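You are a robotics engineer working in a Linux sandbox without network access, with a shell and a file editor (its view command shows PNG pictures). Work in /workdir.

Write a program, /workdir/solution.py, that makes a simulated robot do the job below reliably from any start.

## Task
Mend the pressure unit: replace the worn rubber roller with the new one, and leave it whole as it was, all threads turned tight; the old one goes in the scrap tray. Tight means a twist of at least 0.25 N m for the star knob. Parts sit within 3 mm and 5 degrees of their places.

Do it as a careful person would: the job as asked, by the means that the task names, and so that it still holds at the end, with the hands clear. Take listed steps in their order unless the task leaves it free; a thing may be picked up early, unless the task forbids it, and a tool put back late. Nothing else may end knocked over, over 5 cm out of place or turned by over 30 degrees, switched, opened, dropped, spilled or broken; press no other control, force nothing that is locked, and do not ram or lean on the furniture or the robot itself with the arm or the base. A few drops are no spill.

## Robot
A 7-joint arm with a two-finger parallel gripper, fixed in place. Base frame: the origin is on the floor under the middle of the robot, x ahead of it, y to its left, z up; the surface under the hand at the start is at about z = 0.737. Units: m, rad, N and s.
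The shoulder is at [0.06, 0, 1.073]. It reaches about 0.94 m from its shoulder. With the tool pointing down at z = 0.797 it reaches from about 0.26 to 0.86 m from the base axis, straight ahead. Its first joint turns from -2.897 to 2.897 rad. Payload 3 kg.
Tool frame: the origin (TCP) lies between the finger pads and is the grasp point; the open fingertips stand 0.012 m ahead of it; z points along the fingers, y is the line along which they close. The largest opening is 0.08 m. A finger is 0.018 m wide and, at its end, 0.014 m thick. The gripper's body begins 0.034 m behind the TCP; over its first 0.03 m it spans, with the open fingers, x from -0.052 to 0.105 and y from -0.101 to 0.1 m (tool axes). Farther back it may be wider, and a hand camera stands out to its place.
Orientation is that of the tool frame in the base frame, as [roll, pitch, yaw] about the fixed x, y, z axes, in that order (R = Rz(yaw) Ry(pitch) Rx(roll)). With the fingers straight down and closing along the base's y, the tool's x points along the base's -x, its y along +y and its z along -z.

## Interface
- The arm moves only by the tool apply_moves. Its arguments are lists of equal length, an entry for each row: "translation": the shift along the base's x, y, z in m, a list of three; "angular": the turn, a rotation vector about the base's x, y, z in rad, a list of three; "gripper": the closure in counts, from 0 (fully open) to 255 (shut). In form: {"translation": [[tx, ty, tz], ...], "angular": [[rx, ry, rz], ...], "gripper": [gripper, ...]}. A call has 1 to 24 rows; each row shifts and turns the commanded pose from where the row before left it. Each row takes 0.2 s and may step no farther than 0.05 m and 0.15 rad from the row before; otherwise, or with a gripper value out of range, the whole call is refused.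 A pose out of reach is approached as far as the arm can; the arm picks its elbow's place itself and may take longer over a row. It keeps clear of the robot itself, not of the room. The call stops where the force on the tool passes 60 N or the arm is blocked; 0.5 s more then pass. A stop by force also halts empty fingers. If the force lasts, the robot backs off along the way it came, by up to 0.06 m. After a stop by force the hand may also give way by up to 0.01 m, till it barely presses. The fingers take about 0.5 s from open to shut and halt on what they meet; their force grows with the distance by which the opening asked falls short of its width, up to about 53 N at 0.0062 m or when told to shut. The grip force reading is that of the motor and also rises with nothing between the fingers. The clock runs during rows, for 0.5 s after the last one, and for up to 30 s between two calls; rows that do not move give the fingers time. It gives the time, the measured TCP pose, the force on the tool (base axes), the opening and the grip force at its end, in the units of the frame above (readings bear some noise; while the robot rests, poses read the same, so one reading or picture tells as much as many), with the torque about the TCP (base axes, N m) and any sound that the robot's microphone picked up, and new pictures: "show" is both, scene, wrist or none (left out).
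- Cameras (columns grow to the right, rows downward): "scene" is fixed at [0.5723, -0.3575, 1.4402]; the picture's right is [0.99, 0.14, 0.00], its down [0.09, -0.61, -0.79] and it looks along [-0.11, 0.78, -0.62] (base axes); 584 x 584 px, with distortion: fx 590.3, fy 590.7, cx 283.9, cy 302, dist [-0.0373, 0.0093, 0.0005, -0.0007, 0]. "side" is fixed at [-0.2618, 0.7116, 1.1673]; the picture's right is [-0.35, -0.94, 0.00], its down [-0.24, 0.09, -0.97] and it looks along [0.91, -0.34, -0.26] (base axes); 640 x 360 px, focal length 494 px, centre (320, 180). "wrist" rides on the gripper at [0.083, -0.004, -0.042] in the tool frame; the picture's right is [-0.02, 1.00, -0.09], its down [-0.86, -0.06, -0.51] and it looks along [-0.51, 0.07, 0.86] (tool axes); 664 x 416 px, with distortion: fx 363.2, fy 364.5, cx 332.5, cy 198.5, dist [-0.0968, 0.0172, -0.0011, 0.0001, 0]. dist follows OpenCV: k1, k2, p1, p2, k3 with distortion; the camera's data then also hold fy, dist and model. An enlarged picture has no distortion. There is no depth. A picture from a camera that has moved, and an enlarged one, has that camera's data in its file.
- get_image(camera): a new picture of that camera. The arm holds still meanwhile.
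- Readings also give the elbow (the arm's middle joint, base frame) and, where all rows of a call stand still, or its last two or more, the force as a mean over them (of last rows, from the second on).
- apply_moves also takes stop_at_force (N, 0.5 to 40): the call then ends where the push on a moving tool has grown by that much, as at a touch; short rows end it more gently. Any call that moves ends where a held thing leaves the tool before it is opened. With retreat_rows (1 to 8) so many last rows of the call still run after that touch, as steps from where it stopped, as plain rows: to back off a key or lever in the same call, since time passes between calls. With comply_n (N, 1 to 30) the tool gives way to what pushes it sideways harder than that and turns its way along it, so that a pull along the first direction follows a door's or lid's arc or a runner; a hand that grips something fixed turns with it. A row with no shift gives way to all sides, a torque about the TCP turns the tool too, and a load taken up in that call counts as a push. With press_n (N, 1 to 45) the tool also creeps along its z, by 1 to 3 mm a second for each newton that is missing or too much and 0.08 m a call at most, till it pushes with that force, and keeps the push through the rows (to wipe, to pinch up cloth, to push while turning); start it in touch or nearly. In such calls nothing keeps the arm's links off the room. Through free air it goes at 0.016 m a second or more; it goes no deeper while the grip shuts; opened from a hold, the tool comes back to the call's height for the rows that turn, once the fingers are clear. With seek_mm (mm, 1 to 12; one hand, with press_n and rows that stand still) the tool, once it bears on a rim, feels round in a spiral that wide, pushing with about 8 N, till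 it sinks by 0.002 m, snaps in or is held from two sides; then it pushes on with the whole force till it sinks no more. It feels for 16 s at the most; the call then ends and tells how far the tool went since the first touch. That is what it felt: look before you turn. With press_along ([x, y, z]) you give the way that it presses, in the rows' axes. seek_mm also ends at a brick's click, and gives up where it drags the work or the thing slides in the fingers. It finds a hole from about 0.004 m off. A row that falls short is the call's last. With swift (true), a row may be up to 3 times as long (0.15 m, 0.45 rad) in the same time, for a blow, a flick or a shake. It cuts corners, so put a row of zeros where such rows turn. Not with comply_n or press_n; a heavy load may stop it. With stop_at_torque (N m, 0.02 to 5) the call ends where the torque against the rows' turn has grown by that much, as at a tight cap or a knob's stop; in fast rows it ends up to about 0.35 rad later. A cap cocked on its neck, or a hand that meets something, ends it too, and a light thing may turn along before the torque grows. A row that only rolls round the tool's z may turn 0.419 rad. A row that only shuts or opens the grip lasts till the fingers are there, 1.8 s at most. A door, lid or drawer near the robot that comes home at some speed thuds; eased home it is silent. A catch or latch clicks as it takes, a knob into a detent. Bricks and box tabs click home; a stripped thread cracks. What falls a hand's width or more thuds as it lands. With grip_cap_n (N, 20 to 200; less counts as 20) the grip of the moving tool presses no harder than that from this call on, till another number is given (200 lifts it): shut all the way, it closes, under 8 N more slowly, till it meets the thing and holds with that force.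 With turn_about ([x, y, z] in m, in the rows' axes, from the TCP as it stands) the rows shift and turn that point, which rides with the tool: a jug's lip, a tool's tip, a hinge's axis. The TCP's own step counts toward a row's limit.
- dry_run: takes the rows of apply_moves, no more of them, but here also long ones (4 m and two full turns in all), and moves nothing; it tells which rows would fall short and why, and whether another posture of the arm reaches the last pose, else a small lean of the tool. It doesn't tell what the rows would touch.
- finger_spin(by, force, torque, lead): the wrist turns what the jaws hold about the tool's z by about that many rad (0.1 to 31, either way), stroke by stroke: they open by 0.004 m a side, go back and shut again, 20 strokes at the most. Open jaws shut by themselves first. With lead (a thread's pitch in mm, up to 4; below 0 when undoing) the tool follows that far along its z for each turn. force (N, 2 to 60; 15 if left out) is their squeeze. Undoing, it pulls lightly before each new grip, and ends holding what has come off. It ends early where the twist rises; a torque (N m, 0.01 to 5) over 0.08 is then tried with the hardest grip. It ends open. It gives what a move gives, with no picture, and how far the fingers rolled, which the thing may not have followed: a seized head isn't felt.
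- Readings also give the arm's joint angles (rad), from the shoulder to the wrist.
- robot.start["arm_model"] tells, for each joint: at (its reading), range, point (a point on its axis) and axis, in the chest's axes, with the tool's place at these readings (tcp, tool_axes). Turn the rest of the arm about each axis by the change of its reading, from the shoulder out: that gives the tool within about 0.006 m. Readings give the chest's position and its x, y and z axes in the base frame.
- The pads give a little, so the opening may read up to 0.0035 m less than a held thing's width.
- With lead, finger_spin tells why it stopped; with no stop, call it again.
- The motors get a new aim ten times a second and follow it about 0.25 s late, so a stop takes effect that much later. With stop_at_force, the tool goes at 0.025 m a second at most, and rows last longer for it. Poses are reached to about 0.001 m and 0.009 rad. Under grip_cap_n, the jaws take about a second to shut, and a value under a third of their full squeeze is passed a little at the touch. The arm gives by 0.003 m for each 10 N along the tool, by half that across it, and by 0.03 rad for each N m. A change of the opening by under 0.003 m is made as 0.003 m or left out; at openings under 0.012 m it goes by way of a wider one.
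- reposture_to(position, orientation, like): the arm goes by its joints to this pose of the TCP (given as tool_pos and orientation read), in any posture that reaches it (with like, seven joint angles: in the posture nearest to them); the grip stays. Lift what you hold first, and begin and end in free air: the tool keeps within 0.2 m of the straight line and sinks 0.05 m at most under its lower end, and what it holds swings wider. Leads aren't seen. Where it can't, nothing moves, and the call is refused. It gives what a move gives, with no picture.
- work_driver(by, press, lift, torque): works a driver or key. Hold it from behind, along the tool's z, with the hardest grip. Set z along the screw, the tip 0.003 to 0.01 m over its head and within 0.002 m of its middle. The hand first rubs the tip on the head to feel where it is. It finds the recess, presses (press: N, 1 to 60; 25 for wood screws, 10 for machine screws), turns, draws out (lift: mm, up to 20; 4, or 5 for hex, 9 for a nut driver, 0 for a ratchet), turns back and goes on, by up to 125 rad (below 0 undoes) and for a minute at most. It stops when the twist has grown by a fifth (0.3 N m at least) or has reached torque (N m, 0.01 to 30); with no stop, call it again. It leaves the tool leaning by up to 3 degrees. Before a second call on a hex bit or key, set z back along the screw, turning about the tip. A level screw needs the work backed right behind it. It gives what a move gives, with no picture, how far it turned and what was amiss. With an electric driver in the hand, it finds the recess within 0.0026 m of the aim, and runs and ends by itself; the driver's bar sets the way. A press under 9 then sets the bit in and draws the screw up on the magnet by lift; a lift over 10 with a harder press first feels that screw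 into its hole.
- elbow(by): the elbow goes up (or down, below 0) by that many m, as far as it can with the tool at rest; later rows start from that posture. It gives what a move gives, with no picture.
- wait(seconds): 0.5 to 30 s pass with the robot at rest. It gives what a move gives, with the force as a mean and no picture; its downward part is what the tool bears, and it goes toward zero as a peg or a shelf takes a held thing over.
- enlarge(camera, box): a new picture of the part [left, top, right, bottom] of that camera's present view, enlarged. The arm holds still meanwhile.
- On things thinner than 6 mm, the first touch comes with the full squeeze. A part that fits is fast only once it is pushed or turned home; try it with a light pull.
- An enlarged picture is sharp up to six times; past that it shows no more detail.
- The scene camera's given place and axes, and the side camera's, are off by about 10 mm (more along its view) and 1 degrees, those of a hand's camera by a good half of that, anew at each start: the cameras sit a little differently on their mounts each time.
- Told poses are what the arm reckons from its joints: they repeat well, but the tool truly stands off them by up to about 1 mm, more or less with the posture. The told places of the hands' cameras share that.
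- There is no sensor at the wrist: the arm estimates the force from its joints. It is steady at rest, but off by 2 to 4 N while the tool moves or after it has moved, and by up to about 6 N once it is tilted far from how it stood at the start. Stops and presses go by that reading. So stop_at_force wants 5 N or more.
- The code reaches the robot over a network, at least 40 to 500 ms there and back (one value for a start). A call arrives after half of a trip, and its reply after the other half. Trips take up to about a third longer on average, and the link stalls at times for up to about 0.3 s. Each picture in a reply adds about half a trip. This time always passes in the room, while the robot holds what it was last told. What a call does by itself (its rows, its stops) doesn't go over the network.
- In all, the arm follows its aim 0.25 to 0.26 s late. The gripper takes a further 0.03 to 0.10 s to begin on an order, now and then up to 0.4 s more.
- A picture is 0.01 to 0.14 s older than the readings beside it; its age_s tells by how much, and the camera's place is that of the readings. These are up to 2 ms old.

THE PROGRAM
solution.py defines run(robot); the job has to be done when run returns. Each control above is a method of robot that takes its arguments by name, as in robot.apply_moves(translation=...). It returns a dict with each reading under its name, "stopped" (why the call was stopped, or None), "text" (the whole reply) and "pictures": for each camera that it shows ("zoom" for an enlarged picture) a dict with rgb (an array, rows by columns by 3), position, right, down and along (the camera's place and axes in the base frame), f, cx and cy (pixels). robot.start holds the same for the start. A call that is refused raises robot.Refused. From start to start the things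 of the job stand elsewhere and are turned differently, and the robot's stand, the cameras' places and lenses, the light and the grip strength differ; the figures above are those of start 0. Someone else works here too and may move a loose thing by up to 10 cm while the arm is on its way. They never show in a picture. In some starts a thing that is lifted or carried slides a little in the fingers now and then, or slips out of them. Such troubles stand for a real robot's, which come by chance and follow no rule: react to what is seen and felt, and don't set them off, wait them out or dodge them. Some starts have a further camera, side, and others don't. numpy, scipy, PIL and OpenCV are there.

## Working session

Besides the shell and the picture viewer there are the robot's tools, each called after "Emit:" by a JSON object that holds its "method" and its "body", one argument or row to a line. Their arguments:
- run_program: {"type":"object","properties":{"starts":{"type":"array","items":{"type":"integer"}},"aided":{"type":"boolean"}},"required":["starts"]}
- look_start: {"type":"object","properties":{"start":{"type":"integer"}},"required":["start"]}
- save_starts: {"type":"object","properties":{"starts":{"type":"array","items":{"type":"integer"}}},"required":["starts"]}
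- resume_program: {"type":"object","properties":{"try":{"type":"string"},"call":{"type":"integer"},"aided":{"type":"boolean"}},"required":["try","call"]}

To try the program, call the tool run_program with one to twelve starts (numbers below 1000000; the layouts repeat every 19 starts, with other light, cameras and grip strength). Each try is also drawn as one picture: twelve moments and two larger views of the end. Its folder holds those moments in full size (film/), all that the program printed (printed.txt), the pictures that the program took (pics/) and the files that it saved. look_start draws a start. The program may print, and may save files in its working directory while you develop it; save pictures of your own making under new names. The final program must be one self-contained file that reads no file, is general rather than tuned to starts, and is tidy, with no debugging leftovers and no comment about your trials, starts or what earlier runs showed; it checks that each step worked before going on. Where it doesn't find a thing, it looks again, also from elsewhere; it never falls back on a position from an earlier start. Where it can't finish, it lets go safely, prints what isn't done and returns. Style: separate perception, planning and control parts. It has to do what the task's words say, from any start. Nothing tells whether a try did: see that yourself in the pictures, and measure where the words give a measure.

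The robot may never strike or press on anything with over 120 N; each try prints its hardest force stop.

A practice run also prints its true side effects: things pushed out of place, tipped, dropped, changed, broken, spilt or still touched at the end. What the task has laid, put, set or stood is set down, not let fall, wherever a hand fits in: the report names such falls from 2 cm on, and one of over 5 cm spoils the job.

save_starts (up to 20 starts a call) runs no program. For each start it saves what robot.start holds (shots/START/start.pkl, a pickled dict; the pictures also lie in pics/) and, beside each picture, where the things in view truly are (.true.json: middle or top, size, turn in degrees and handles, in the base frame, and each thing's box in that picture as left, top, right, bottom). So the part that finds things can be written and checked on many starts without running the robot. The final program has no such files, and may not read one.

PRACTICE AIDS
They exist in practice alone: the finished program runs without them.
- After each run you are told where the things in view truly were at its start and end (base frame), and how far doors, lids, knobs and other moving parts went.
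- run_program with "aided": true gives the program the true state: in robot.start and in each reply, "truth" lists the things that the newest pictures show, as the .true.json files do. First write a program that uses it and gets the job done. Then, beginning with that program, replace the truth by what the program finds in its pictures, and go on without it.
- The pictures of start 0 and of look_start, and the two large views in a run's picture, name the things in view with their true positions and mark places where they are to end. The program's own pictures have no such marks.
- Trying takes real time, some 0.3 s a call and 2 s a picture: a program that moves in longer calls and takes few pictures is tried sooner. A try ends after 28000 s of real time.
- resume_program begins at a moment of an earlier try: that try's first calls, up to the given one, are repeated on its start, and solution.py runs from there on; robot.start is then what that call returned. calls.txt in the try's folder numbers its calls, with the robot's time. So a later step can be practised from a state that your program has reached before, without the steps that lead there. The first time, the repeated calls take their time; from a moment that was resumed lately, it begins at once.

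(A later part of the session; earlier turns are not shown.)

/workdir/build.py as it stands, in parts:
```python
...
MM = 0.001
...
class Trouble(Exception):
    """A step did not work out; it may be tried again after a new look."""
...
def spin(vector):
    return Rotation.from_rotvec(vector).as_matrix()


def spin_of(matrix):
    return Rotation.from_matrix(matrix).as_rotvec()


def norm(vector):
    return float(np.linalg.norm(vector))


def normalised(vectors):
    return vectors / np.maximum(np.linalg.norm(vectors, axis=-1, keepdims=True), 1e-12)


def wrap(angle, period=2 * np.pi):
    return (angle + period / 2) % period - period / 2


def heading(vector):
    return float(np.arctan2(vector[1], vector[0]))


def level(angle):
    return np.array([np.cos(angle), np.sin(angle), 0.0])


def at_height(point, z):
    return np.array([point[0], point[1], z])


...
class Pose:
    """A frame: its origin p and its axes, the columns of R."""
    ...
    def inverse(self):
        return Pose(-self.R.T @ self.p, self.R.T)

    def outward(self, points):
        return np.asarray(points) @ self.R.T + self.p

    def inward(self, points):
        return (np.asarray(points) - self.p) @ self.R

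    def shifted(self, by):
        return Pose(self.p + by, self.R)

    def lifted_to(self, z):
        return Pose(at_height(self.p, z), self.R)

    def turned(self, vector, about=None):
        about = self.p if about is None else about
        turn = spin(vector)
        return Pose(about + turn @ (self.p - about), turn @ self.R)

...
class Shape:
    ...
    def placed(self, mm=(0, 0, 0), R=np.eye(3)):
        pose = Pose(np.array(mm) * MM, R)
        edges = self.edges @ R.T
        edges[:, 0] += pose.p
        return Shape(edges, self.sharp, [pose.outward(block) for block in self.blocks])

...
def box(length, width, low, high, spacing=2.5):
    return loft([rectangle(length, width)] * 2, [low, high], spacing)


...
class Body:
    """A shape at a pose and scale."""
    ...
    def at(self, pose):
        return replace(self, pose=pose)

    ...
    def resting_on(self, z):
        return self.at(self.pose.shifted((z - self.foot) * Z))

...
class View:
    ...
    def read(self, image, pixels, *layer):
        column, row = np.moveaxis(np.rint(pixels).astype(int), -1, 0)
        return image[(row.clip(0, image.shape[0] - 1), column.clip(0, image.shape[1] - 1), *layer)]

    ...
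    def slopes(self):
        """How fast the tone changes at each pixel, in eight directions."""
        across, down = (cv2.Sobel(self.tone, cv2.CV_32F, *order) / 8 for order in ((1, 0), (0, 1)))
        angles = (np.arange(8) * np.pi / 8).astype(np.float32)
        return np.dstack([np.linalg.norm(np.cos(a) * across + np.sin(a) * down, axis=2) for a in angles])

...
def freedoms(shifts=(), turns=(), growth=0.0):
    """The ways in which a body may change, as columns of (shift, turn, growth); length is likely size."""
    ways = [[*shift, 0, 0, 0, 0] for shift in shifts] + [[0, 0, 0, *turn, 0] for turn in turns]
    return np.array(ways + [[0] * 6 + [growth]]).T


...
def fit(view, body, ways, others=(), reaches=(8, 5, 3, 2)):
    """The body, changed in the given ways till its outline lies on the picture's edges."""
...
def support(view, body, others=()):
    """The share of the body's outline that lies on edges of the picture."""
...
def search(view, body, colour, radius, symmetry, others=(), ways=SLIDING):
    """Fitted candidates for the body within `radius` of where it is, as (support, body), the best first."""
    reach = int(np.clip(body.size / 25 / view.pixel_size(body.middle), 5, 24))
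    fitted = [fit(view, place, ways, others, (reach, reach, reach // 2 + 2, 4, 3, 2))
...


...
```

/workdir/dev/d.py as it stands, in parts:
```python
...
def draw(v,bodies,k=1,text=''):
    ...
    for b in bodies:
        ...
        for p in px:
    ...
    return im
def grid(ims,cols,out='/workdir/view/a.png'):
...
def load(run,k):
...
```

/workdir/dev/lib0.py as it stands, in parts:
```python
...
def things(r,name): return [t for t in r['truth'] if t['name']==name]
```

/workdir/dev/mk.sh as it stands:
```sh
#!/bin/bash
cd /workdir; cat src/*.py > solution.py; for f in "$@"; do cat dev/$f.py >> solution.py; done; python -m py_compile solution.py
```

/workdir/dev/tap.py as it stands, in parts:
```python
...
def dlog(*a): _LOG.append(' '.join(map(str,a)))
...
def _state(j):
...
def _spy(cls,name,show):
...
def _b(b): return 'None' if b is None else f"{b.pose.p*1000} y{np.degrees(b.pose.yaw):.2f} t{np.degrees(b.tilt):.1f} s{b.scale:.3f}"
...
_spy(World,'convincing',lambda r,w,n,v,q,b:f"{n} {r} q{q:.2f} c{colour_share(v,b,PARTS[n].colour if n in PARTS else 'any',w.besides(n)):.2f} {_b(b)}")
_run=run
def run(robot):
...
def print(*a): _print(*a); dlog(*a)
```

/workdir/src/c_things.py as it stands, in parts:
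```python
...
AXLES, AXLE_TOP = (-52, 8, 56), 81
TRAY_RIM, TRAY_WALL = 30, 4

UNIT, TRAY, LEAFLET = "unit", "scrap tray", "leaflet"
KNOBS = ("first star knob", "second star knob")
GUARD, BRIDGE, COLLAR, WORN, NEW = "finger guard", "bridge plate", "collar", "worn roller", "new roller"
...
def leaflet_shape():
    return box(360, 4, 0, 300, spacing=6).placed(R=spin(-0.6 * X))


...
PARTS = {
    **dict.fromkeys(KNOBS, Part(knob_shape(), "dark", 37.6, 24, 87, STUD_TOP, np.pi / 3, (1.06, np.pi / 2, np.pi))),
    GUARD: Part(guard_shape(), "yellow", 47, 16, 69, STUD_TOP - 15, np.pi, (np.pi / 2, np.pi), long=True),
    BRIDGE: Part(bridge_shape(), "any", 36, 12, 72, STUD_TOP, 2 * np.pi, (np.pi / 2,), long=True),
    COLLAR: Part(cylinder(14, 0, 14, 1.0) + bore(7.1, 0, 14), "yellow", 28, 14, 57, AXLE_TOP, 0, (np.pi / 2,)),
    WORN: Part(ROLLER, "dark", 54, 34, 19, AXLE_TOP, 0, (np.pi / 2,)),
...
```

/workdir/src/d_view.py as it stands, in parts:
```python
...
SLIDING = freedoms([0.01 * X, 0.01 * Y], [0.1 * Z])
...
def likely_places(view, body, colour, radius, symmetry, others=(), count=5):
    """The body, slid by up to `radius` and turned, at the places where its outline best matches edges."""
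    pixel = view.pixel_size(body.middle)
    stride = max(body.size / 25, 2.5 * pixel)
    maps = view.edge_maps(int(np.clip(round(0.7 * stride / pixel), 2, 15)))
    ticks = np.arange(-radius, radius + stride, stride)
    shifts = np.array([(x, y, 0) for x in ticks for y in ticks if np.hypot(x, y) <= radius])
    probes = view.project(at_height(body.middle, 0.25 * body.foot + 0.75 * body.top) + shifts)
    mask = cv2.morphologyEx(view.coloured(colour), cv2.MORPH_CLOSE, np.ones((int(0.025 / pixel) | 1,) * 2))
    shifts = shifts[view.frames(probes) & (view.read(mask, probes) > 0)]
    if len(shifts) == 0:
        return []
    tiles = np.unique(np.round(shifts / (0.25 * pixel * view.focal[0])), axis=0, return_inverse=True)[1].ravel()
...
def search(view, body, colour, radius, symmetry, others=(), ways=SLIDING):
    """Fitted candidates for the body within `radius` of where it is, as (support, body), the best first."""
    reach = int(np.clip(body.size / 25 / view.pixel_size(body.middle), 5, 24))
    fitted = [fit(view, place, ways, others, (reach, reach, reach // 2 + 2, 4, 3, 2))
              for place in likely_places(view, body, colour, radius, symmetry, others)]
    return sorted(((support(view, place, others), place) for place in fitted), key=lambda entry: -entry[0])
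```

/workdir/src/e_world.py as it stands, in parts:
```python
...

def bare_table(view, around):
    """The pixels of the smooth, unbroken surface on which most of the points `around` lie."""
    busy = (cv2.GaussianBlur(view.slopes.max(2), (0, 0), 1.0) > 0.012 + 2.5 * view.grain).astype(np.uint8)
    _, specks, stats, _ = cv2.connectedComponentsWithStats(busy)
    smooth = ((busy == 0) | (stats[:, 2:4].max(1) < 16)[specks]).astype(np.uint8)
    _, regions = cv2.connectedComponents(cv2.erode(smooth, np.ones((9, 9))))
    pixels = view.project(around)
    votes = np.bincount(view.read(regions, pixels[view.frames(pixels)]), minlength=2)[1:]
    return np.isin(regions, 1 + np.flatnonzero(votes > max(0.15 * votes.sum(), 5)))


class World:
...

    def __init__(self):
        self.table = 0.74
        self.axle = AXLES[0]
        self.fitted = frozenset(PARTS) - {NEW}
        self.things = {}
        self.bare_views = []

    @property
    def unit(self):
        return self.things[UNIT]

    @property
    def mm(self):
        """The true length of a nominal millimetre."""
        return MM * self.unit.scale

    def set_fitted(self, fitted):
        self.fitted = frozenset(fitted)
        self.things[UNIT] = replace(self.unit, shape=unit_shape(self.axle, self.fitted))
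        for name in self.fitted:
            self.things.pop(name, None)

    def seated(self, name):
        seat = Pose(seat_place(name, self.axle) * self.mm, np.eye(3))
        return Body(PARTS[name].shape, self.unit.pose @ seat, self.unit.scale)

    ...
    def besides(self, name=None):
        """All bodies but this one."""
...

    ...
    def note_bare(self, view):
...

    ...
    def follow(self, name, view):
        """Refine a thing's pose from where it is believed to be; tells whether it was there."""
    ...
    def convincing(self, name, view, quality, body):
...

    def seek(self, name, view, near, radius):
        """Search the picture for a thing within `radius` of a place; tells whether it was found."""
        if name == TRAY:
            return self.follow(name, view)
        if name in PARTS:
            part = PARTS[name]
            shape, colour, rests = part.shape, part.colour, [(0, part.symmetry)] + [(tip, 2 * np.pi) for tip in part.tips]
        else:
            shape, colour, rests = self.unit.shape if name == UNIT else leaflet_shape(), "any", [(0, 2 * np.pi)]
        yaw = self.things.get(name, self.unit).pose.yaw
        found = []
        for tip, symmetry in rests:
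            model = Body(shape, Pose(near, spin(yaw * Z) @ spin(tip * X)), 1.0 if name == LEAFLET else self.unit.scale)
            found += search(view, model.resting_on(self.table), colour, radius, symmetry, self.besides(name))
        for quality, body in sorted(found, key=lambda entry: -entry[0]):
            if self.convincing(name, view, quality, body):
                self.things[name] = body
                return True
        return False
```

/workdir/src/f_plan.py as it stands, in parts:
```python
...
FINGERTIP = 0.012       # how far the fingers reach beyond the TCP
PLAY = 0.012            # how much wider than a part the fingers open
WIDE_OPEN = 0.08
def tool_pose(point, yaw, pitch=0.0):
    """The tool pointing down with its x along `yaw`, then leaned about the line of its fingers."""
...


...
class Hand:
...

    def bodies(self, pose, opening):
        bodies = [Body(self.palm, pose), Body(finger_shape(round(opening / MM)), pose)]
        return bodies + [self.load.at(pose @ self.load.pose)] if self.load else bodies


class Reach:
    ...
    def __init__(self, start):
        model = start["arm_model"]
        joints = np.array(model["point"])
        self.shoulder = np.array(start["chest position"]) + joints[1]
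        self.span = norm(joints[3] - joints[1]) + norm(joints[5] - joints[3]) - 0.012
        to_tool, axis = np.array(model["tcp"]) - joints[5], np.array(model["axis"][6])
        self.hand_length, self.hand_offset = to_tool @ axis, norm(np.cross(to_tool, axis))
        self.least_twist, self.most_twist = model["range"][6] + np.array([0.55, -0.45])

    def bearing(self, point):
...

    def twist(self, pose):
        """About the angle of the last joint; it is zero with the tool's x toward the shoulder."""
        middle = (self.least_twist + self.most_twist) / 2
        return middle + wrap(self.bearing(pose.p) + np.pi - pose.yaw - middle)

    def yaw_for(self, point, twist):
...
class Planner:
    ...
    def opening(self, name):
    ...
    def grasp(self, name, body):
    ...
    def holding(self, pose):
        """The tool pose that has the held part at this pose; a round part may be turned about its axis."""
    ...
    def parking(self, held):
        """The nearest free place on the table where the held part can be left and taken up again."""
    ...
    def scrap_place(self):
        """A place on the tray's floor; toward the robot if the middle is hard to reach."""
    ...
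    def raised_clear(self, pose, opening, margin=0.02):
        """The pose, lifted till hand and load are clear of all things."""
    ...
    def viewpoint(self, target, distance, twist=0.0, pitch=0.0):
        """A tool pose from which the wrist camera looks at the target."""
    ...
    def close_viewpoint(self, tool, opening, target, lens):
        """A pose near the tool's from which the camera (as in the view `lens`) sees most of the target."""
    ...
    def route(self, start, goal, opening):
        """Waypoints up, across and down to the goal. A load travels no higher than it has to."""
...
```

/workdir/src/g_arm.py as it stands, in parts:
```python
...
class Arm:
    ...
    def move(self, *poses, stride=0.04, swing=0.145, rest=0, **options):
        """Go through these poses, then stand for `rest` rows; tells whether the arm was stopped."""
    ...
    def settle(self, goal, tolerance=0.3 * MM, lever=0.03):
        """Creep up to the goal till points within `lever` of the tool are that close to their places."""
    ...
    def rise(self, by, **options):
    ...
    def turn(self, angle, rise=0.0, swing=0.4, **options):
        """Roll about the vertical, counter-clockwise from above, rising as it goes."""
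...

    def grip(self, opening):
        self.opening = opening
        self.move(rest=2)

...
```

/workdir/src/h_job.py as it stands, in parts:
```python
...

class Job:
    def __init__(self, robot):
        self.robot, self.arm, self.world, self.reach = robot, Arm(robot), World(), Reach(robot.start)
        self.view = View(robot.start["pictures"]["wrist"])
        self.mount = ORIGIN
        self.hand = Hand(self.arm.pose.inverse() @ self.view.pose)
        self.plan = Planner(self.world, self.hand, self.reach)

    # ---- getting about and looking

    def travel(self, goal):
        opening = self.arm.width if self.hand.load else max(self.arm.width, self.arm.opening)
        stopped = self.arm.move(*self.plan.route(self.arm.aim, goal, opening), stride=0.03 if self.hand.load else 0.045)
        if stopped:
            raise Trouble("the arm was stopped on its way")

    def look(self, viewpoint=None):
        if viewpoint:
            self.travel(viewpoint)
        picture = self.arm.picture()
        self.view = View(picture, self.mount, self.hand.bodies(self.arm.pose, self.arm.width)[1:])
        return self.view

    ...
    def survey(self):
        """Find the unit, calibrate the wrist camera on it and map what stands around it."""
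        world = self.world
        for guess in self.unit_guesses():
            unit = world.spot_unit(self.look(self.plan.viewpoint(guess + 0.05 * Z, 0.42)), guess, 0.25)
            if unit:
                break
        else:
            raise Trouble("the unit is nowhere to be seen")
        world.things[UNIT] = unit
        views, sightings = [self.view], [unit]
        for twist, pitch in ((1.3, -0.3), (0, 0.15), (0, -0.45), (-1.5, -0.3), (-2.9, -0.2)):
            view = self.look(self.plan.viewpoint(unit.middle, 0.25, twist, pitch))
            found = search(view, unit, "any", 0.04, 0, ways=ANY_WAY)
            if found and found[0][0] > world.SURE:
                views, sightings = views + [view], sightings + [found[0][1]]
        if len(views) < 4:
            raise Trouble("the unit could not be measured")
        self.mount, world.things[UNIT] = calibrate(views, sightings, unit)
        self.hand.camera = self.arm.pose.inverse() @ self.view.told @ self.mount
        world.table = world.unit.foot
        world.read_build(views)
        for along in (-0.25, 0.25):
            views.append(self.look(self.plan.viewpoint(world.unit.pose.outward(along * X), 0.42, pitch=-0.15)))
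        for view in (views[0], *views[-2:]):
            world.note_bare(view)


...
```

View /workdir/view/a.png

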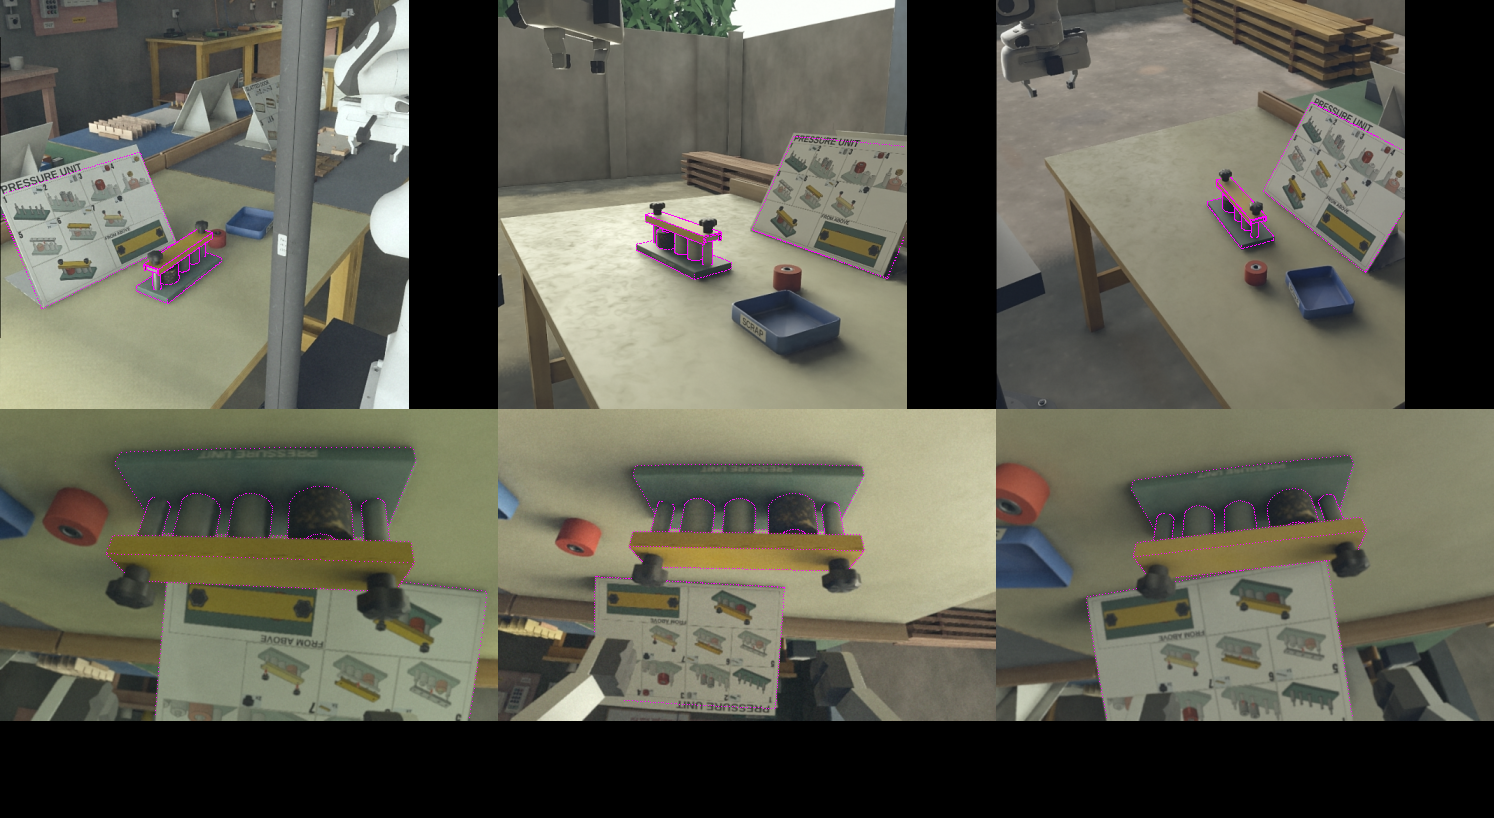

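```bash
cd /workdir && cat > dev/ed.py <<'E'
def sub(f,a,b):
    f='/workdir/'+f; s=open(f).read(); assert s.count(a)==1,(f,s.count(a),a[:60]); open(f,'w').write(s.replace(a,b))
def between(f,a,b,new):
    f='/workdir/'+f; s=open(f).read(); assert s.count(a)==1,(f,s.count(a),a); i=s.index(a); j=s.index(b,i+1) if b else len(s); open(f,'w').write(s[:i]+new+s[j:])
E
python - <<'E'
import sys; sys.path.insert(0,'dev')
from ed import *
sub('src/c_things.py',"box(360, 4, 0, 300, spacing=6).placed(R=spin(-0.6 * X))","box(423, 2, 0, 300, spacing=6).placed(R=spin(-0.52 * X))")
sub('src/e_world.py',"busy = (cv2.GaussianBlur(view.slopes.max(2), (0, 0), 1.0) > 0.012 + 2.5 * view.grain).astype(np.uint8)",
"""fine, coarse = (cv2.GaussianBlur(view.tone, (0, 0), sigma) for sigma in (1.0, 3.0))
    detail = cv2.GaussianBlur(np.linalg.norm(fine - coarse, axis=2), (0, 0), 1.5)
    busy = (detail > 0.003 + 2 * np.percentile(detail, 30)).astype(np.uint8)""")
between('src/e_world.py',"    def seek(self, name","",'''    def seek(self, name, view, near, radius):
        """Search the picture for a thing within `radius` of a place; tells whether it was found."""
        if name == TRAY:
            return self.follow(name, view)
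        if name == UNIT:
            shape, colour, rests = self.unit.shape, "any", [(0, np.pi)]
        else:
            part = PARTS[name]
            shape, colour, rests = part.shape, part.colour, [(0, part.symmetry)] + [(tip, 2 * np.pi) for tip in part.tips]
        yaw = self.things.get(name, self.unit).pose.yaw
        found = []
        for tip, symmetry in rests:
            model = Body(shape, Pose(near, spin(yaw * Z) @ spin(tip * X)), self.unit.scale)
            found += search(view, model.resting_on(self.table), colour, radius, symmetry, self.besides(name))
        for quality, body in sorted(found, key=lambda entry: -entry[0]):
            if self.convincing(name, view, quality, body):
                self.things[name] = body
                return True
        return False

    def seek_leaflet(self, views, bearing):
        """Find the leaflet, which faces the robot from behind the unit, so that the hand can keep off it."""
        model = Body(leaflet_shape(), Pose(self.unit.pose.p + 0.2 * level(bearing), spin((bearing - np.pi / 2) * Z)))
        found = [body for view in views for _, body in search(view, model, "any", 0.35, 2.0, [self.unit])]
        scores = [np.mean([support(view, body, [self.unit]) for view in views]) for body in found]
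        if found and max(scores) > 0.4:
            self.things[LEAFLET] = found[int(np.argmax(scores))]
        return sorted(scores)[::-1]

    def height_on_pin(self, name, view):
        """How high above its seat the part is seen on its pin, or None if it isn't there."""
        part, seated, others = PARTS[name], self.seated(name), self.besides(name)
        ways = freedoms([0.2 * MM * X, 0.2 * MM * Y, 3 * MM * Z], [(0.002 if part.long else 0.3) * Z])
        heights = np.arange(0, part.entry - part.seat, 4) * self.mm
        yaws = np.arange(3) * part.symmetry / 3 if name in KNOBS else [0]
        fits = [fit(view, seated.at(seated.pose.shifted(height * Z).turned(yaw * Z)), ways, others, (5, 3, 2))
                for height, yaw in product(heights, yaws)]
        quality, found = max(((support(view, body, others), body) for body in fits), key=lambda entry: entry[0])
        return found.foot - seated.foot if self.convincing(name, view, quality, found) else None


''')
sub('src/e_world.py',"        self.things = {}\n","        self.things = {}\n        self.lost = set()\n")
between('src/h_job.py',"    def travel(self","    def look(",'''    @property
    def jaws(self):
        return self.arm.width if self.hand.load else max(self.arm.width, self.arm.opening)

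    def travel(self, goal):
        stopped = self.arm.move(*self.plan.route(self.arm.aim, goal, self.jaws), stride=0.03 if self.hand.load else 0.045)
        self.check_hold()
        if stopped:
            raise Trouble("the arm was stopped on its way")

''')
between('src/h_job.py',"        for view in (views[0], *views[-2:]):","",'''        overviews = [views[0], *views[-2:]]
        world.seek_leaflet(overviews, self.reach.bearing(world.unit.pose.p))
        for view in overviews:
            world.note_bare(view)
        for name in (NEW, TRAY):
            if not any(world.seek(name, view, world.unit.pose.p, 0.5) for view in reversed(overviews)):
                self.find(name)

    def find(self, name):
        """Look for a thing that isn't where it was: first from here, then from above and from all sides."""
        world = self.world
        last = at_height(world.things.get(name, world.unit).pose.p, world.table)
        around = [world.unit.pose.R @ shift for shift in (0.22 * X, -0.22 * X, -0.2 * Y, 0.15 * Y, 0.45 * X, -0.45 * X)]
        stations = [(last, 0.33, twist) for twist in (0, -1.5, 1.4, -2.9)] + [(last + shift, 0.36, 0) for shift in around]
        found = name not in world.lost and world.seek(name, self.view, last, 0.13)
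        while stations and not found:
            target, distance, twist = stations.pop(0)
            view = self.look(self.plan.viewpoint(target, distance, twist))
            found = world.seek(name, view, target, 0.3)
            if not found and name in world.lost and world.height_on_pin(name, view) is not None:
                world.set_fitted(world.fitted | {name})
                found = True
        if not found:
            raise Trouble(f"the {name} is nowhere to be seen")
        world.lost.discard(name)

    def sight(self, name, working_pose):
        """Look closely at a thing, from near the pose in which the hand is to work on it."""
        for _ in range(3):
            before = self.world.things[name]
            view = self.look(self.plan.close_viewpoint(working_pose(), self.jaws, before, self.view))
            if not self.world.follow(name, view):
                print(f"The {name} isn't where it was; looking for it.")
                self.find(name)
            elif norm(self.world.things[name].pose.p - before.pose.p) < 0.015:
                return
        raise Trouble(f"the {name} could not be seen clearly")

    # ---- taking and leaving parts

    def has_grip(self, name):
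        return -4 * MM < self.arm.width - PARTS[name].width * self.world.mm < 2.5 * MM

    def check_hold(self):
        name = self.hand.holds
        if name and not self.has_grip(name):
            self.world.things[name] = self.let_go().resting_on(self.world.table)
            self.world.lost.add(name)
            raise Trouble(f"the {name} slipped out of the fingers")

    @property
    def held(self):
        return self.hand.load.at(self.arm.pose @ self.hand.load.pose)

    def let_go(self):
        body = self.held
        self.arm.grip(self.plan.opening(self.hand.holds))
        self.hand.holds = self.hand.load = None
        return body

    def check_load(self):
        """See in the latest picture how the held part sits in the fingers."""
        seen = see_load(self.view, self.held, self.arm.pose)
        self.hand.load = seen.at(self.arm.pose.inverse() @ seen.pose)

    def close_on(self, name, grasp, top):
        arm = self.arm
        arm.opening = self.plan.opening(name)
        self.travel(grasp.lifted_to(max(top + FINGERTIP, grasp.p[2]) + 6 * MM))
        if arm.move(grasp, stride=5 * MM, stop_at_force=10) and norm(arm.pose.p - grasp.p) > 1.5 * MM:
            raise Trouble(f"the fingers met something at the {name}")
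        arm.settle(grasp, 0.5 * MM, 0.1 if PARTS[name].long else 0.03)
        arm.grip(0)
        if not self.has_grip(name):
            raise Trouble(f"the fingers missed the {name}")

    def pick(self, name):
        """Take a part from the table or off the unit, unless it is in the hand already."""
        world, arm = self.world, self.arm
        if self.hand.holds == name:
            return
        if name in world.lost:
            self.find(name)
        fitted = name in world.fitted
        if fitted and name in KNOBS:
            body = self.unscrew(name)
        else:
            self.sight(UNIT if fitted else name, lambda: self.plan.grasp(name, world.body(name)))
            body = world.body(name)
            self.close_on(name, self.plan.grasp(name, body), body.top)
        self.hand.take(name, body, arm.pose)
        world.set_fitted(world.fitted - {name})
        world.things.pop(name, None)
        if fitted:
            self.draw_off(name)

    def draw_off(self, name):
        clear = self.world.table + PARTS[name].entry * self.world.mm + 4 * MM
        for force in (10, 12, 16, 20):
            self.arm.rise(clear + 2 * MM - self.held.foot, stride=5 * MM, stop_at_force=force)
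            self.check_hold()
            if self.held.foot > clear:
                return
            self.arm.wiggle(0.004 if PARTS[name].long else 0.15)
        self.let_go()
        self.world.set_fitted(self.world.fitted | {name})
        raise Trouble(f"the {name} sticks on the unit")

    def put_down(self, pose):
        """Lower the held part till it is felt to stand at this pose, and only then let go."""
        name, tool = self.hand.holds, self.plan.holding(pose)
        self.look(self.plan.raised_clear(tool, self.jaws))
        self.check_load()
        above = self.held.foot - pose.p[2]
        self.arm.rise(-above - 6 * MM, stride=5 * MM, stop_at_force=7)
        self.check_hold()
        if self.held.foot > pose.p[2] + 2 * MM:
            self.arm.rise(pose.p[2] - self.held.foot - 5 * MM, stride=3 * MM, stop_at_force=10)
        if abs(self.held.foot - pose.p[2]) > 5 * MM:
            raise Trouble(f"the {name} found no footing")
        body = self.let_go()
        self.world.things[name] = body.at(Pose(at_height(body.pose.p, pose.p[2]), spin(body.pose.yaw * Z)))
        self.arm.rise(0.04, stride=0.02)

    # ---- pins and threads

    def lower_onto_pin(self, name, home):
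        """Bring the held part over its pin and ease it down; gives how far above `home` it ends."""
        arm, part = self.arm, PARTS[name]
        over = home.shifted(((part.entry - part.seat) * self.world.mm + 3 * MM) * Z)
        self.travel(over.shifted(5 * MM * Z))
        arm.settle(over, lever=0.1 if part.long else 0.03)
        left = np.inf
        for _ in range(4):
            arm.rise(home.p[2] - arm.pose.p[2] - 4 * MM, stride=4 * MM, stop_at_force=10)
            self.check_hold()
            before, left = left, arm.pose.p[2] - home.p[2]
            if left < 1.5 * MM or left > before - 0.5 * MM or name in KNOBS:
                break
            arm.wiggle(0.004 if part.long else 0.15, press_n=10)
        return left

    def fit_part(self, name):
        world = self.world
        self.sight(UNIT, lambda: self.plan.holding(world.seated(name).pose))
        self.check_load()
        if self.lower_onto_pin(name, self.plan.holding(world.seated(name).pose)) > 1.5 * MM:
            self.draw_off(name)
            raise Trouble(f"the {name} didn't go home")
        self.let_go()
        world.set_fitted(world.fitted | {name})
        self.arm.rise(0.04, stride=0.02)

    def stroke_start(self, point, direction):
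        """The tool over a knob, wound up for a stroke counter-clockwise (1) or clockwise (-1)."""
        return tool_pose(point, self.reach.yaw_for(point, self.reach.middle_twist + direction * STROKE / 2))

    def grip_knob(self, name, direction):
        """Look at a knob on its stud and close the fingers on it; gives its height above its seat."""
        world, grip = self.world, PARTS[name].grip * self.world.mm * Z
        self.sight(UNIT, lambda: self.stroke_start(world.seated(name).pose.p + grip, 0.37))
        height = world.height_on_pin(name, self.view)
        if height is None:
            raise Trouble(f"the {name} can't be seen on its stud")
        seated = world.seated(name)
        self.close_on(name, self.stroke_start(seated.pose.p + grip + height * Z, direction), seated.top + height)
        return height

    def regrip(self, name, point, direction):
        arm, start = self.arm, self.stroke_start(point, direction)
        arm.grip(self.plan.opening(name))
        arm.turn(self.reach.twist(arm.aim) - self.reach.twist(start))
        arm.settle(start, 0.6 * MM)
        arm.grip(0)
        if not self.has_grip(name):
            raise Trouble(f"the fingers missed the {name}")

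    def unscrew(self, name):
        """Turn a knob till a light pull lifts it; gives it as it then is, in the fingers."""
        arm, world = self.arm, self.world
        height = self.grip_knob(name, 1)
        seated, grip = world.seated(name), arm.pose.p - height * Z
        arm.rise(-BRACE)
        arm.turn(0.6, swing=0.1)
        arm.rise(BRACE)
        for _ in range(16):
            stroke = self.reach.twist(arm.aim) - self.reach.middle_twist + STROKE / 2
            if arm.turn(stroke, stroke * LEAD, stop_at_torque=0.5):
                raise Trouble(f"the {name} doesn't turn freely")
            height, before = min(height + stroke * LEAD, THREAD * world.mm), arm.pose.p
            if height > THREAD * world.mm - 2.5 * MM:
                arm.rise(4 * MM, stride=MM, stop_at_force=6)
                if arm.pose.p[2] > before[2] + 3 * MM:
                    return seated.at(seated.pose.shifted(at_height(arm.pose.p - grip, height + arm.pose.p[2] - before[2])))
            self.regrip(name, grip + height * Z, 1)
        raise Trouble(f"the {name} doesn't come off")

    def start_thread(self, name):
        """Set the held knob on its stud and turn it under a light push till it has dropped to the thread."""
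        arm, world = self.arm, self.world
        self.sight(UNIT, lambda: self.stroke_start(world.seated(name).pose.p + 0.025 * Z, 0.37))
        self.check_load()
        upright = self.stroke_start(world.seated(name).pose.p, -1)
        home = upright.shifted(-upright.R @ self.hand.load.pose.p)
        self.lower_onto_pin(name, home)
        arm.turn(-STROKE / 2, swing=0.14, press_n=6, stop_at_torque=0.5)
        if arm.pose.p[2] - home.p[2] > THREAD * world.mm + 1.5 * MM:
            arm.wiggle(0, press_n=8)
            arm.turn(-STROKE / 3, swing=0.14, press_n=8, stop_at_torque=0.5)
        self.check_hold()
        if arm.pose.p[2] - home.p[2] > THREAD * world.mm + 1.5 * MM:
            self.draw_off(name)
            raise Trouble(f"the {name} didn't go onto its stud")
        self.let_go()
        world.set_fitted(world.fitted | {name})
        arm.rise(0.04, stride=0.02)

    def tighten(self, name):
        arm = self.arm
        height = self.grip_knob(name, -1)
        grip = arm.pose.p - height * Z
        for _ in range(24):
            stroke = self.reach.middle_twist + STROKE / 2 - self.reach.twist(arm.aim)
            if stroke < 0.3:
                self.regrip(name, grip + max(height, 0) * Z, -1)
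                continue
            free_run, wrist = (height - 0.8 * MM) / LEAD, arm.wrist
            if free_run > 0.5:
                stroke = min(stroke, free_run)
                stopped = arm.turn(-stroke, -stroke * LEAD, stop_at_torque=0.35)
            else:
                stopped = arm.turn(-stroke, -min(stroke * LEAD, max(height, 0)), swing=0.06, stop_at_torque=0.3)
            height -= (arm.wrist - wrist) * LEAD
            if stopped:
                print("stop at", height, arm.torque)
                if height < 1.5 * MM:
                    arm.grip(self.plan.opening(name))
                    arm.grip(0)
                    base = arm.torque
                    for _ in range(20):
                        arm.turn(-0.03, swing=0.03)
                        if abs(arm.torque - base) > 0.45:
                            break
                    arm.grip(self.plan.opening(name))
                    arm.rise(0.04, stride=0.02)
                    return
        raise Trouble(f"the {name} doesn't come tight")

    # ---- the steps

    def set_aside(self, name):
        self.pick(name)
        self.put_down(self.plan.parking(self.held))

    def scrap(self, name):
        self.pick(name)
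        self.sight(TRAY, lambda: self.plan.holding(self.plan.scrap_place()))
        self.put_down(self.plan.scrap_place())

    def refit(self, name):
        if name not in self.world.fitted:
            self.pick(name)
            if np.pi - self.hand.load.tilt > 0.1:
                self.set_aside(name)
                self.pick(name)
            self.start_thread(name) if name in KNOBS else self.fit_part(name)
        if name in KNOBS:
            self.tighten(name)
        self.sight(UNIT, lambda: self.arm.pose)
        height = self.world.height_on_pin(name, self.view)
        print(name, "height", height)

    def recover(self):
        if not self.hand.holds:
            self.arm.grip(max(self.arm.opening, min(self.arm.width + PLAY, WIDE_OPEN)))
        self.arm.move(self.plan.raised_clear(self.arm.pose, self.jaws), stride=5 * MM, stop_at_force=20)

    def persist(self, step, name):
        for _ in range(4):
            try:
                return step(name)
            except Trouble as trouble:
                print(f"Trying again: {trouble}.")
                self.recover()
        raise Trouble(f"the {name} defied all tries")


def run(robot):
    job = Job(robot)
    job.survey()
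    for name in (*KNOBS, GUARD, BRIDGE, COLLAR):
        job.persist(job.set_aside, name)
    job.persist(job.scrap, WORN)
    for name in (NEW, COLLAR, BRIDGE, GUARD, *KNOBS):
        job.persist(job.refit, name)
''')
sub('src/h_job.py',"class Job:\n",'''STROKE = 4.2                        # one turn of the wrist, well inside its range
LEAD = 1.25 * MM / (2 * np.pi)      # a knob's rise for each radian
BRACE = 4 * MM                      # the arm's give under the push that keeps the unit from turning


class Job:
''')
sub('src/c_things.py',"TRAY_RIM, TRAY_WALL","THREAD = 7.7\nTRAY_RIM, TRAY_WALL")
sub('src/f_plan.py',"""        middle = (self.least_twist + self.most_twist) / 2
        return middle + wrap(self.bearing(pose.p) + np.pi - pose.yaw - middle)""","""        return self.middle_twist + wrap(self.bearing(pose.p) + np.pi - pose.yaw - self.middle_twist)""")
sub('src/f_plan.py',"""np.array([0.55, -0.45])
""","""np.array([0.5, -0.5])
        self.middle_twist = (self.least_twist + self.most_twist) / 2
""")
sub('src/f_plan.py',"""    def bodies(self, pose, opening):""",'''    def take(self, name, body, tool):
        """Note a part as held. Closing, the fingers centre it and square it up between them."""
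        pose = tool.inverse() @ body.pose
        axis = normalised(pose.R[:, 2] * [1, 0, 1])
        side = Y * np.sign(pose.R[1, 1]) if PARTS[name].long else normalised(np.cross(axis, pose.R[:, 0]))
        self.holds, self.load = name, body.at(Pose(pose.p * [1, 0, 1], np.c_[np.cross(side, axis), side, axis]))

    def bodies(self, pose, opening):''')
sub('src/g_arm.py',"    def grip(self",'''    def wiggle(self, angle, **options):
        """Stir the tool round a tiny circle, rocking it about the vertical."""
        phases = np.arange(1, 13) * np.pi / 3
        steps = [self.aim.shifted(0.7 * MM * level(phase)).turned(angle * np.sin(phase / 2) * Z) for phase in phases]
        return self.move(*steps, self.aim, **options)

    def grip(self''')
sub('src/e_world.py',"def bare_table(",'''def see_load(view, body, tool):
    """The held part as the picture shows it; between the pads it can only slide and pivot."""
    view.cover = view.cover[:1]
    ways = freedoms([3 * MM * tool.R[:, 0], 0.3 * MM * tool.R[:, 1], 3 * MM * tool.R[:, 2]], [0.05 * tool.R[:, 1], 0.01 * tool.R[:, 2]])
    fits = [fit(view, body, ways, (), reaches) for reaches in ((4, 3, 2), (12, 8, 5, 3, 2), (30, 20, 12, 8, 5, 3, 2))]
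    dlog('  * load', round(support(view, body), 2), [(round(support(view, b), 2), (b.pose.p - body.pose.p) @ tool.R * 1000, np.degrees(spin_of(b.pose.R @ body.pose.R.T) @ tool.R)) for b in fits])
    return body


def bare_table(''')
sub('dev/tap.py',"_run=run","""_spy(World,'seek_leaflet',lambda r,w,*a:f"{np.array(r[:6])*100} {_b(w.things.get(LEAFLET))}")
_spy(World,'height_on_pin',lambda r,w,n,v:f"{n} {r and round(r*1000,2)}")
_spy(Job,'lower_onto_pin',lambda r,j,n,h:f"{n} left {r*1000:.1f} home {h.p*1000}")
_persist=Job.persist
def _per(j,step,name):
    dlog('==',step.__name__,name,'call',_S['n'],'t',round(j.arm.reply['clock'])); _pk.dump(_state(j),open(f"state{_S['n']}.pkl",'wb')); return _persist(j,step,name)
Job.persist=_per
_run=run""")
E
cat > dev/t2.py <<'E'
from d import *
ims=[]
for i in (1,2,5,7,9,10):
    last=load(f'010_start{i}',7); w=last.world; V=[load(f'010_start{i}',k) for k in (0,6,7)]
    for v in V: v.pose=v.told@Pose(*last.st['mount'])
    t0=time.time();print(np.array(w.seek_leaflet(V,heading(w.unit.pose.p-0.06*X))),w.unit.pose.inward(w.things[LEAFLET].pose.p)*1000,time.time()-t0)
    for v in V[:2]:
        w.note_bare(v); m=w.bare_views[-1][1]
        v.rgb=v.rgb.copy(); v.rgb[cv2.morphologyEx(m.astype(np.uint8),cv2.MORPH_GRADIENT,np.ones((3,3)))>0]=(0,255,0)
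        ims.append(draw(v,list(w.things.values()),0.5))
grid(ims,4)
E
python dev/t2.py; dev/mk.sh tap
```

```text
[0.84 0.83 0.43 0.24 0.22 0.21 0.2  0.14 0.14 0.14 0.13 0.1  0.09 0.09 0.08] [-77.4  152.64   0.  ] 1.1971423625946045
[0.94 0.92 0.91 0.9  0.89 0.85 0.54 0.52 0.42 0.34 0.25 0.22 0.22 0.17 0.14] [127.78 235.65   0.  ] 1.9956002235412598
[0.86 0.82 0.81 0.8  0.28 0.26 0.25 0.22 0.15 0.15 0.14 0.12 0.1  0.1  0.1 ] [143.3  220.89   0.  ] 1.7636725902557373
[0.89 0.88 0.51 0.49 0.45 0.44 0.42 0.42 0.39 0.3  0.26 0.25 0.23 0.22 0.21] [134.31 275.13   0.  ] 2.212911605834961
[0.53 0.38 0.21 0.19 0.18 0.17 0.17 0.15 0.14 0.12 0.1  0.1  0.08 0.07 0.07] [322.51 254.37   0.  ] 1.5911598205566406
[0.88 0.83 0.83 0.82 0.81 0.62 0.43 0.32 0.29 0.22 0.2  0.19 0.17 0.17 0.12] [ 94.39 159.69   0.  ] 1.725874423980713
```

View /workdir/view/a.png

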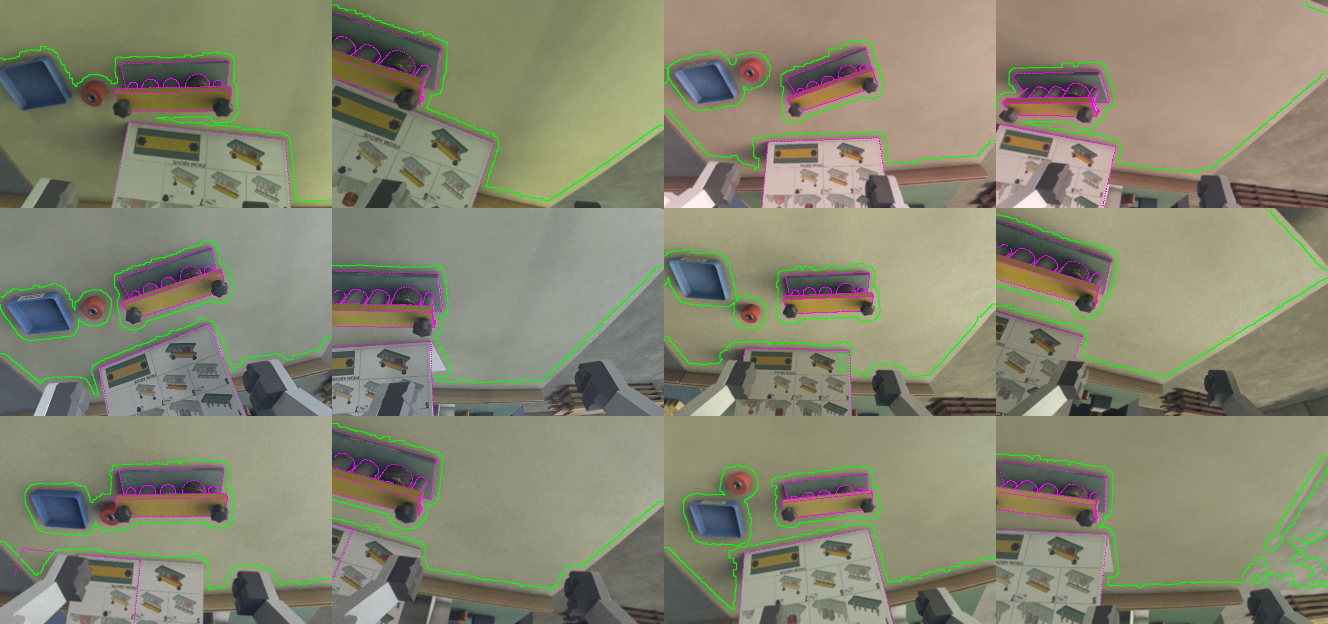

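```bash
cd /workdir && python - <<'E'
import sys; sys.path.insert(0,'dev')
from ed import *
sub('src/e_world.py',"""        scores = [np.mean([support(view, body, [self.unit]) for view in views]) for body in found]
        if found and max(scores) > 0.4:""","""        scores = [np.mean([support(view, fit(view, body, SLIDING, [self.unit]), [self.unit]) for view in views])
                  for body in found]
        if found and max(scores) > self.SURE:""")
sub('src/d_view.py',"""    stride = max(body.size / 25, 2.5 * pixel)
""","""    stride = max(min(body.size / 25, 0.01), 2.5 * pixel)
""")
sub('src/d_view.py',"np.clip(body.size / 25 / view","np.clip(min(body.size / 25, 0.01) / view")
sub('src/h_job.py',"world.unit.pose.outward(along * X), 0.42, pitch=-0.15)))","world.unit.pose.outward([along, -0.08, 0]), 0.44)))")
sub('src/h_job.py',"for along in (-0.25, 0.25):","for along in (-0.22, 0.22):")
E
python dev/t2.py | cut -c1-30,75-; dev/mk.sh tap
```

```text
[0.98 0.98 0.62 0.29 0.27 0.268] [-77.1  152.83   0.  ] 2.3641316890716553
[0.94 0.94 0.94 0.94 0.94 0.949] [126.27 235.7    0.  ] 4.47040319442749
[0.88 0.84 0.83 0.83 0.83 0.831] [152.21 239.99   0.  ] 3.787804365158081
[0.89 0.89 0.65 0.61 0.57 0.568] [134.27 275.3    0.  ] 5.068178176879883
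[0.61 0.59 0.47 0.47 0.23 0.227] [323.21 256.41   0.  ] 3.489772319793701
[0.91 0.91 0.91 0.91 0.91 0.912] [ 94.8  158.11   0.  ] 3.6398279666900635
```

Emit:
{"method": "run_program", "body": {
  "starts": [1],
  "aided": true
}}

```text
start 1: the program ran to its end; ended at 546 s after 296 calls; force stops 0; side effects: pu worn is still touched; picture: runs/011_start1/film.png
truly, at the start (base frame, m): new roller middle [0.297, 0.629, 0.755], turned -35.0 degrees; steel roller middle [0.114, 0.606, 0.78], turned 2.0 degrees; steel roller middle [0.16, 0.607, 0.78], turned 2.0 degrees; bridge plate middle [0.106, 0.606, 0.812], turned 2.0 degrees; finger guard middle [0.106, 0.606, 0.812], turned 2.0 degrees; star knob middle [0.013, 0.602, 0.834], turned 2.0 degrees; star knob middle [0.2, 0.609, 0.836], turned 90.0 degrees; worn rubber roller middle [0.057, 0.604, 0.773], turned 2.0 degrees; scrap top [0.45, 0.608, 0.741], turned 11.0 degrees
truly, at the end (base frame, m): new roller middle [0.297, 0.629, 0.755], turned -35.0 degrees; brass collar middle [0.352, 0.473, 0.744], turned -88.0 degrees; steel roller middle [0.114, 0.606, 0.78], turned 2.0 degrees; steel roller middle [0.16, 0.607, 0.78], turned 2.0 degrees; bridge plate middle [-0.189, 0.474, 0.743], turned 2.0 degrees; finger guard middle [-0.254, 0.59, 0.746], turned 2.0 degrees; star knob middle [-0.073, 0.558, 0.751], turned -65.0 degrees; star knob middle [0.289, 0.533, 0.751], turned -168.0 degrees; worn rubber roller middle [0.399, 0.545, 0.966], turned 17.0 degrees; scrap top [0.45, 0.608, 0.741], turned 11.0 degrees; scrap tray middle [0.45, 0.608, 0.751], turned 11.0 degrees; roller base middle [0.106, 0.605, 0.785], turned 2.0 degrees
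Trying again: the first star knob can't be seen on its stud.
The scrap tray isn't where it was; looking for it.
The scrap tray isn't where it was; looking for it.
The scrap tray isn't where it was; looking for it.
Trying again: the scrap tray could not be seen clearly.
The scrap tray isn't where it was; looking for it.
The scrap tray isn't where it was; looking for it.
The scrap tray isn't where it was; looking for it.
Trying again: the scrap tray could not be seen clearly.
The scrap tray isn't where it was; looking for it.
The scrap tray isn't where it was; looking for it.
The scrap tray isn't where it was; looking for it.
Trying again: the scrap tray could not be seen clearly.
The scrap tray isn't where it was; looking for it.
The scrap tray isn't where it was; looking for it.
The scrap tray isn't where it was; looking for it.
Trying again: the scrap tray could not be seen clearly.
Traceback (most recent call last):
  File "solution.py", line 1470, in run
    try: _run(Tap(robot))
         ~~~~^^^^^^^^^^^^
  File "solution.py", line 1412, in run
    job.persist(job.scrap, WORN)
    ~~~~~~~~~~~^^^^^^^^^^^^^^^^^
  File "solution.py", line 1465, in _per
    dlog('==',step.__name__,name,'call',_S['n'],'t',round(j.arm.reply['clock'])); _pk.dump(_state(j),open(f"state{_S['n']}.pkl",'wb')); return _persist(j,step,name)
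                                                                                                                                               ~~~~~~~~^^^^^^^^^^^^^
  File "solution.py", line 1404, in persist
    raise Trouble(f"the {name} defied all tries")
<run_path>.Trouble: the worn roller defied all tries

cpu 42 calls 296 pics 44
```

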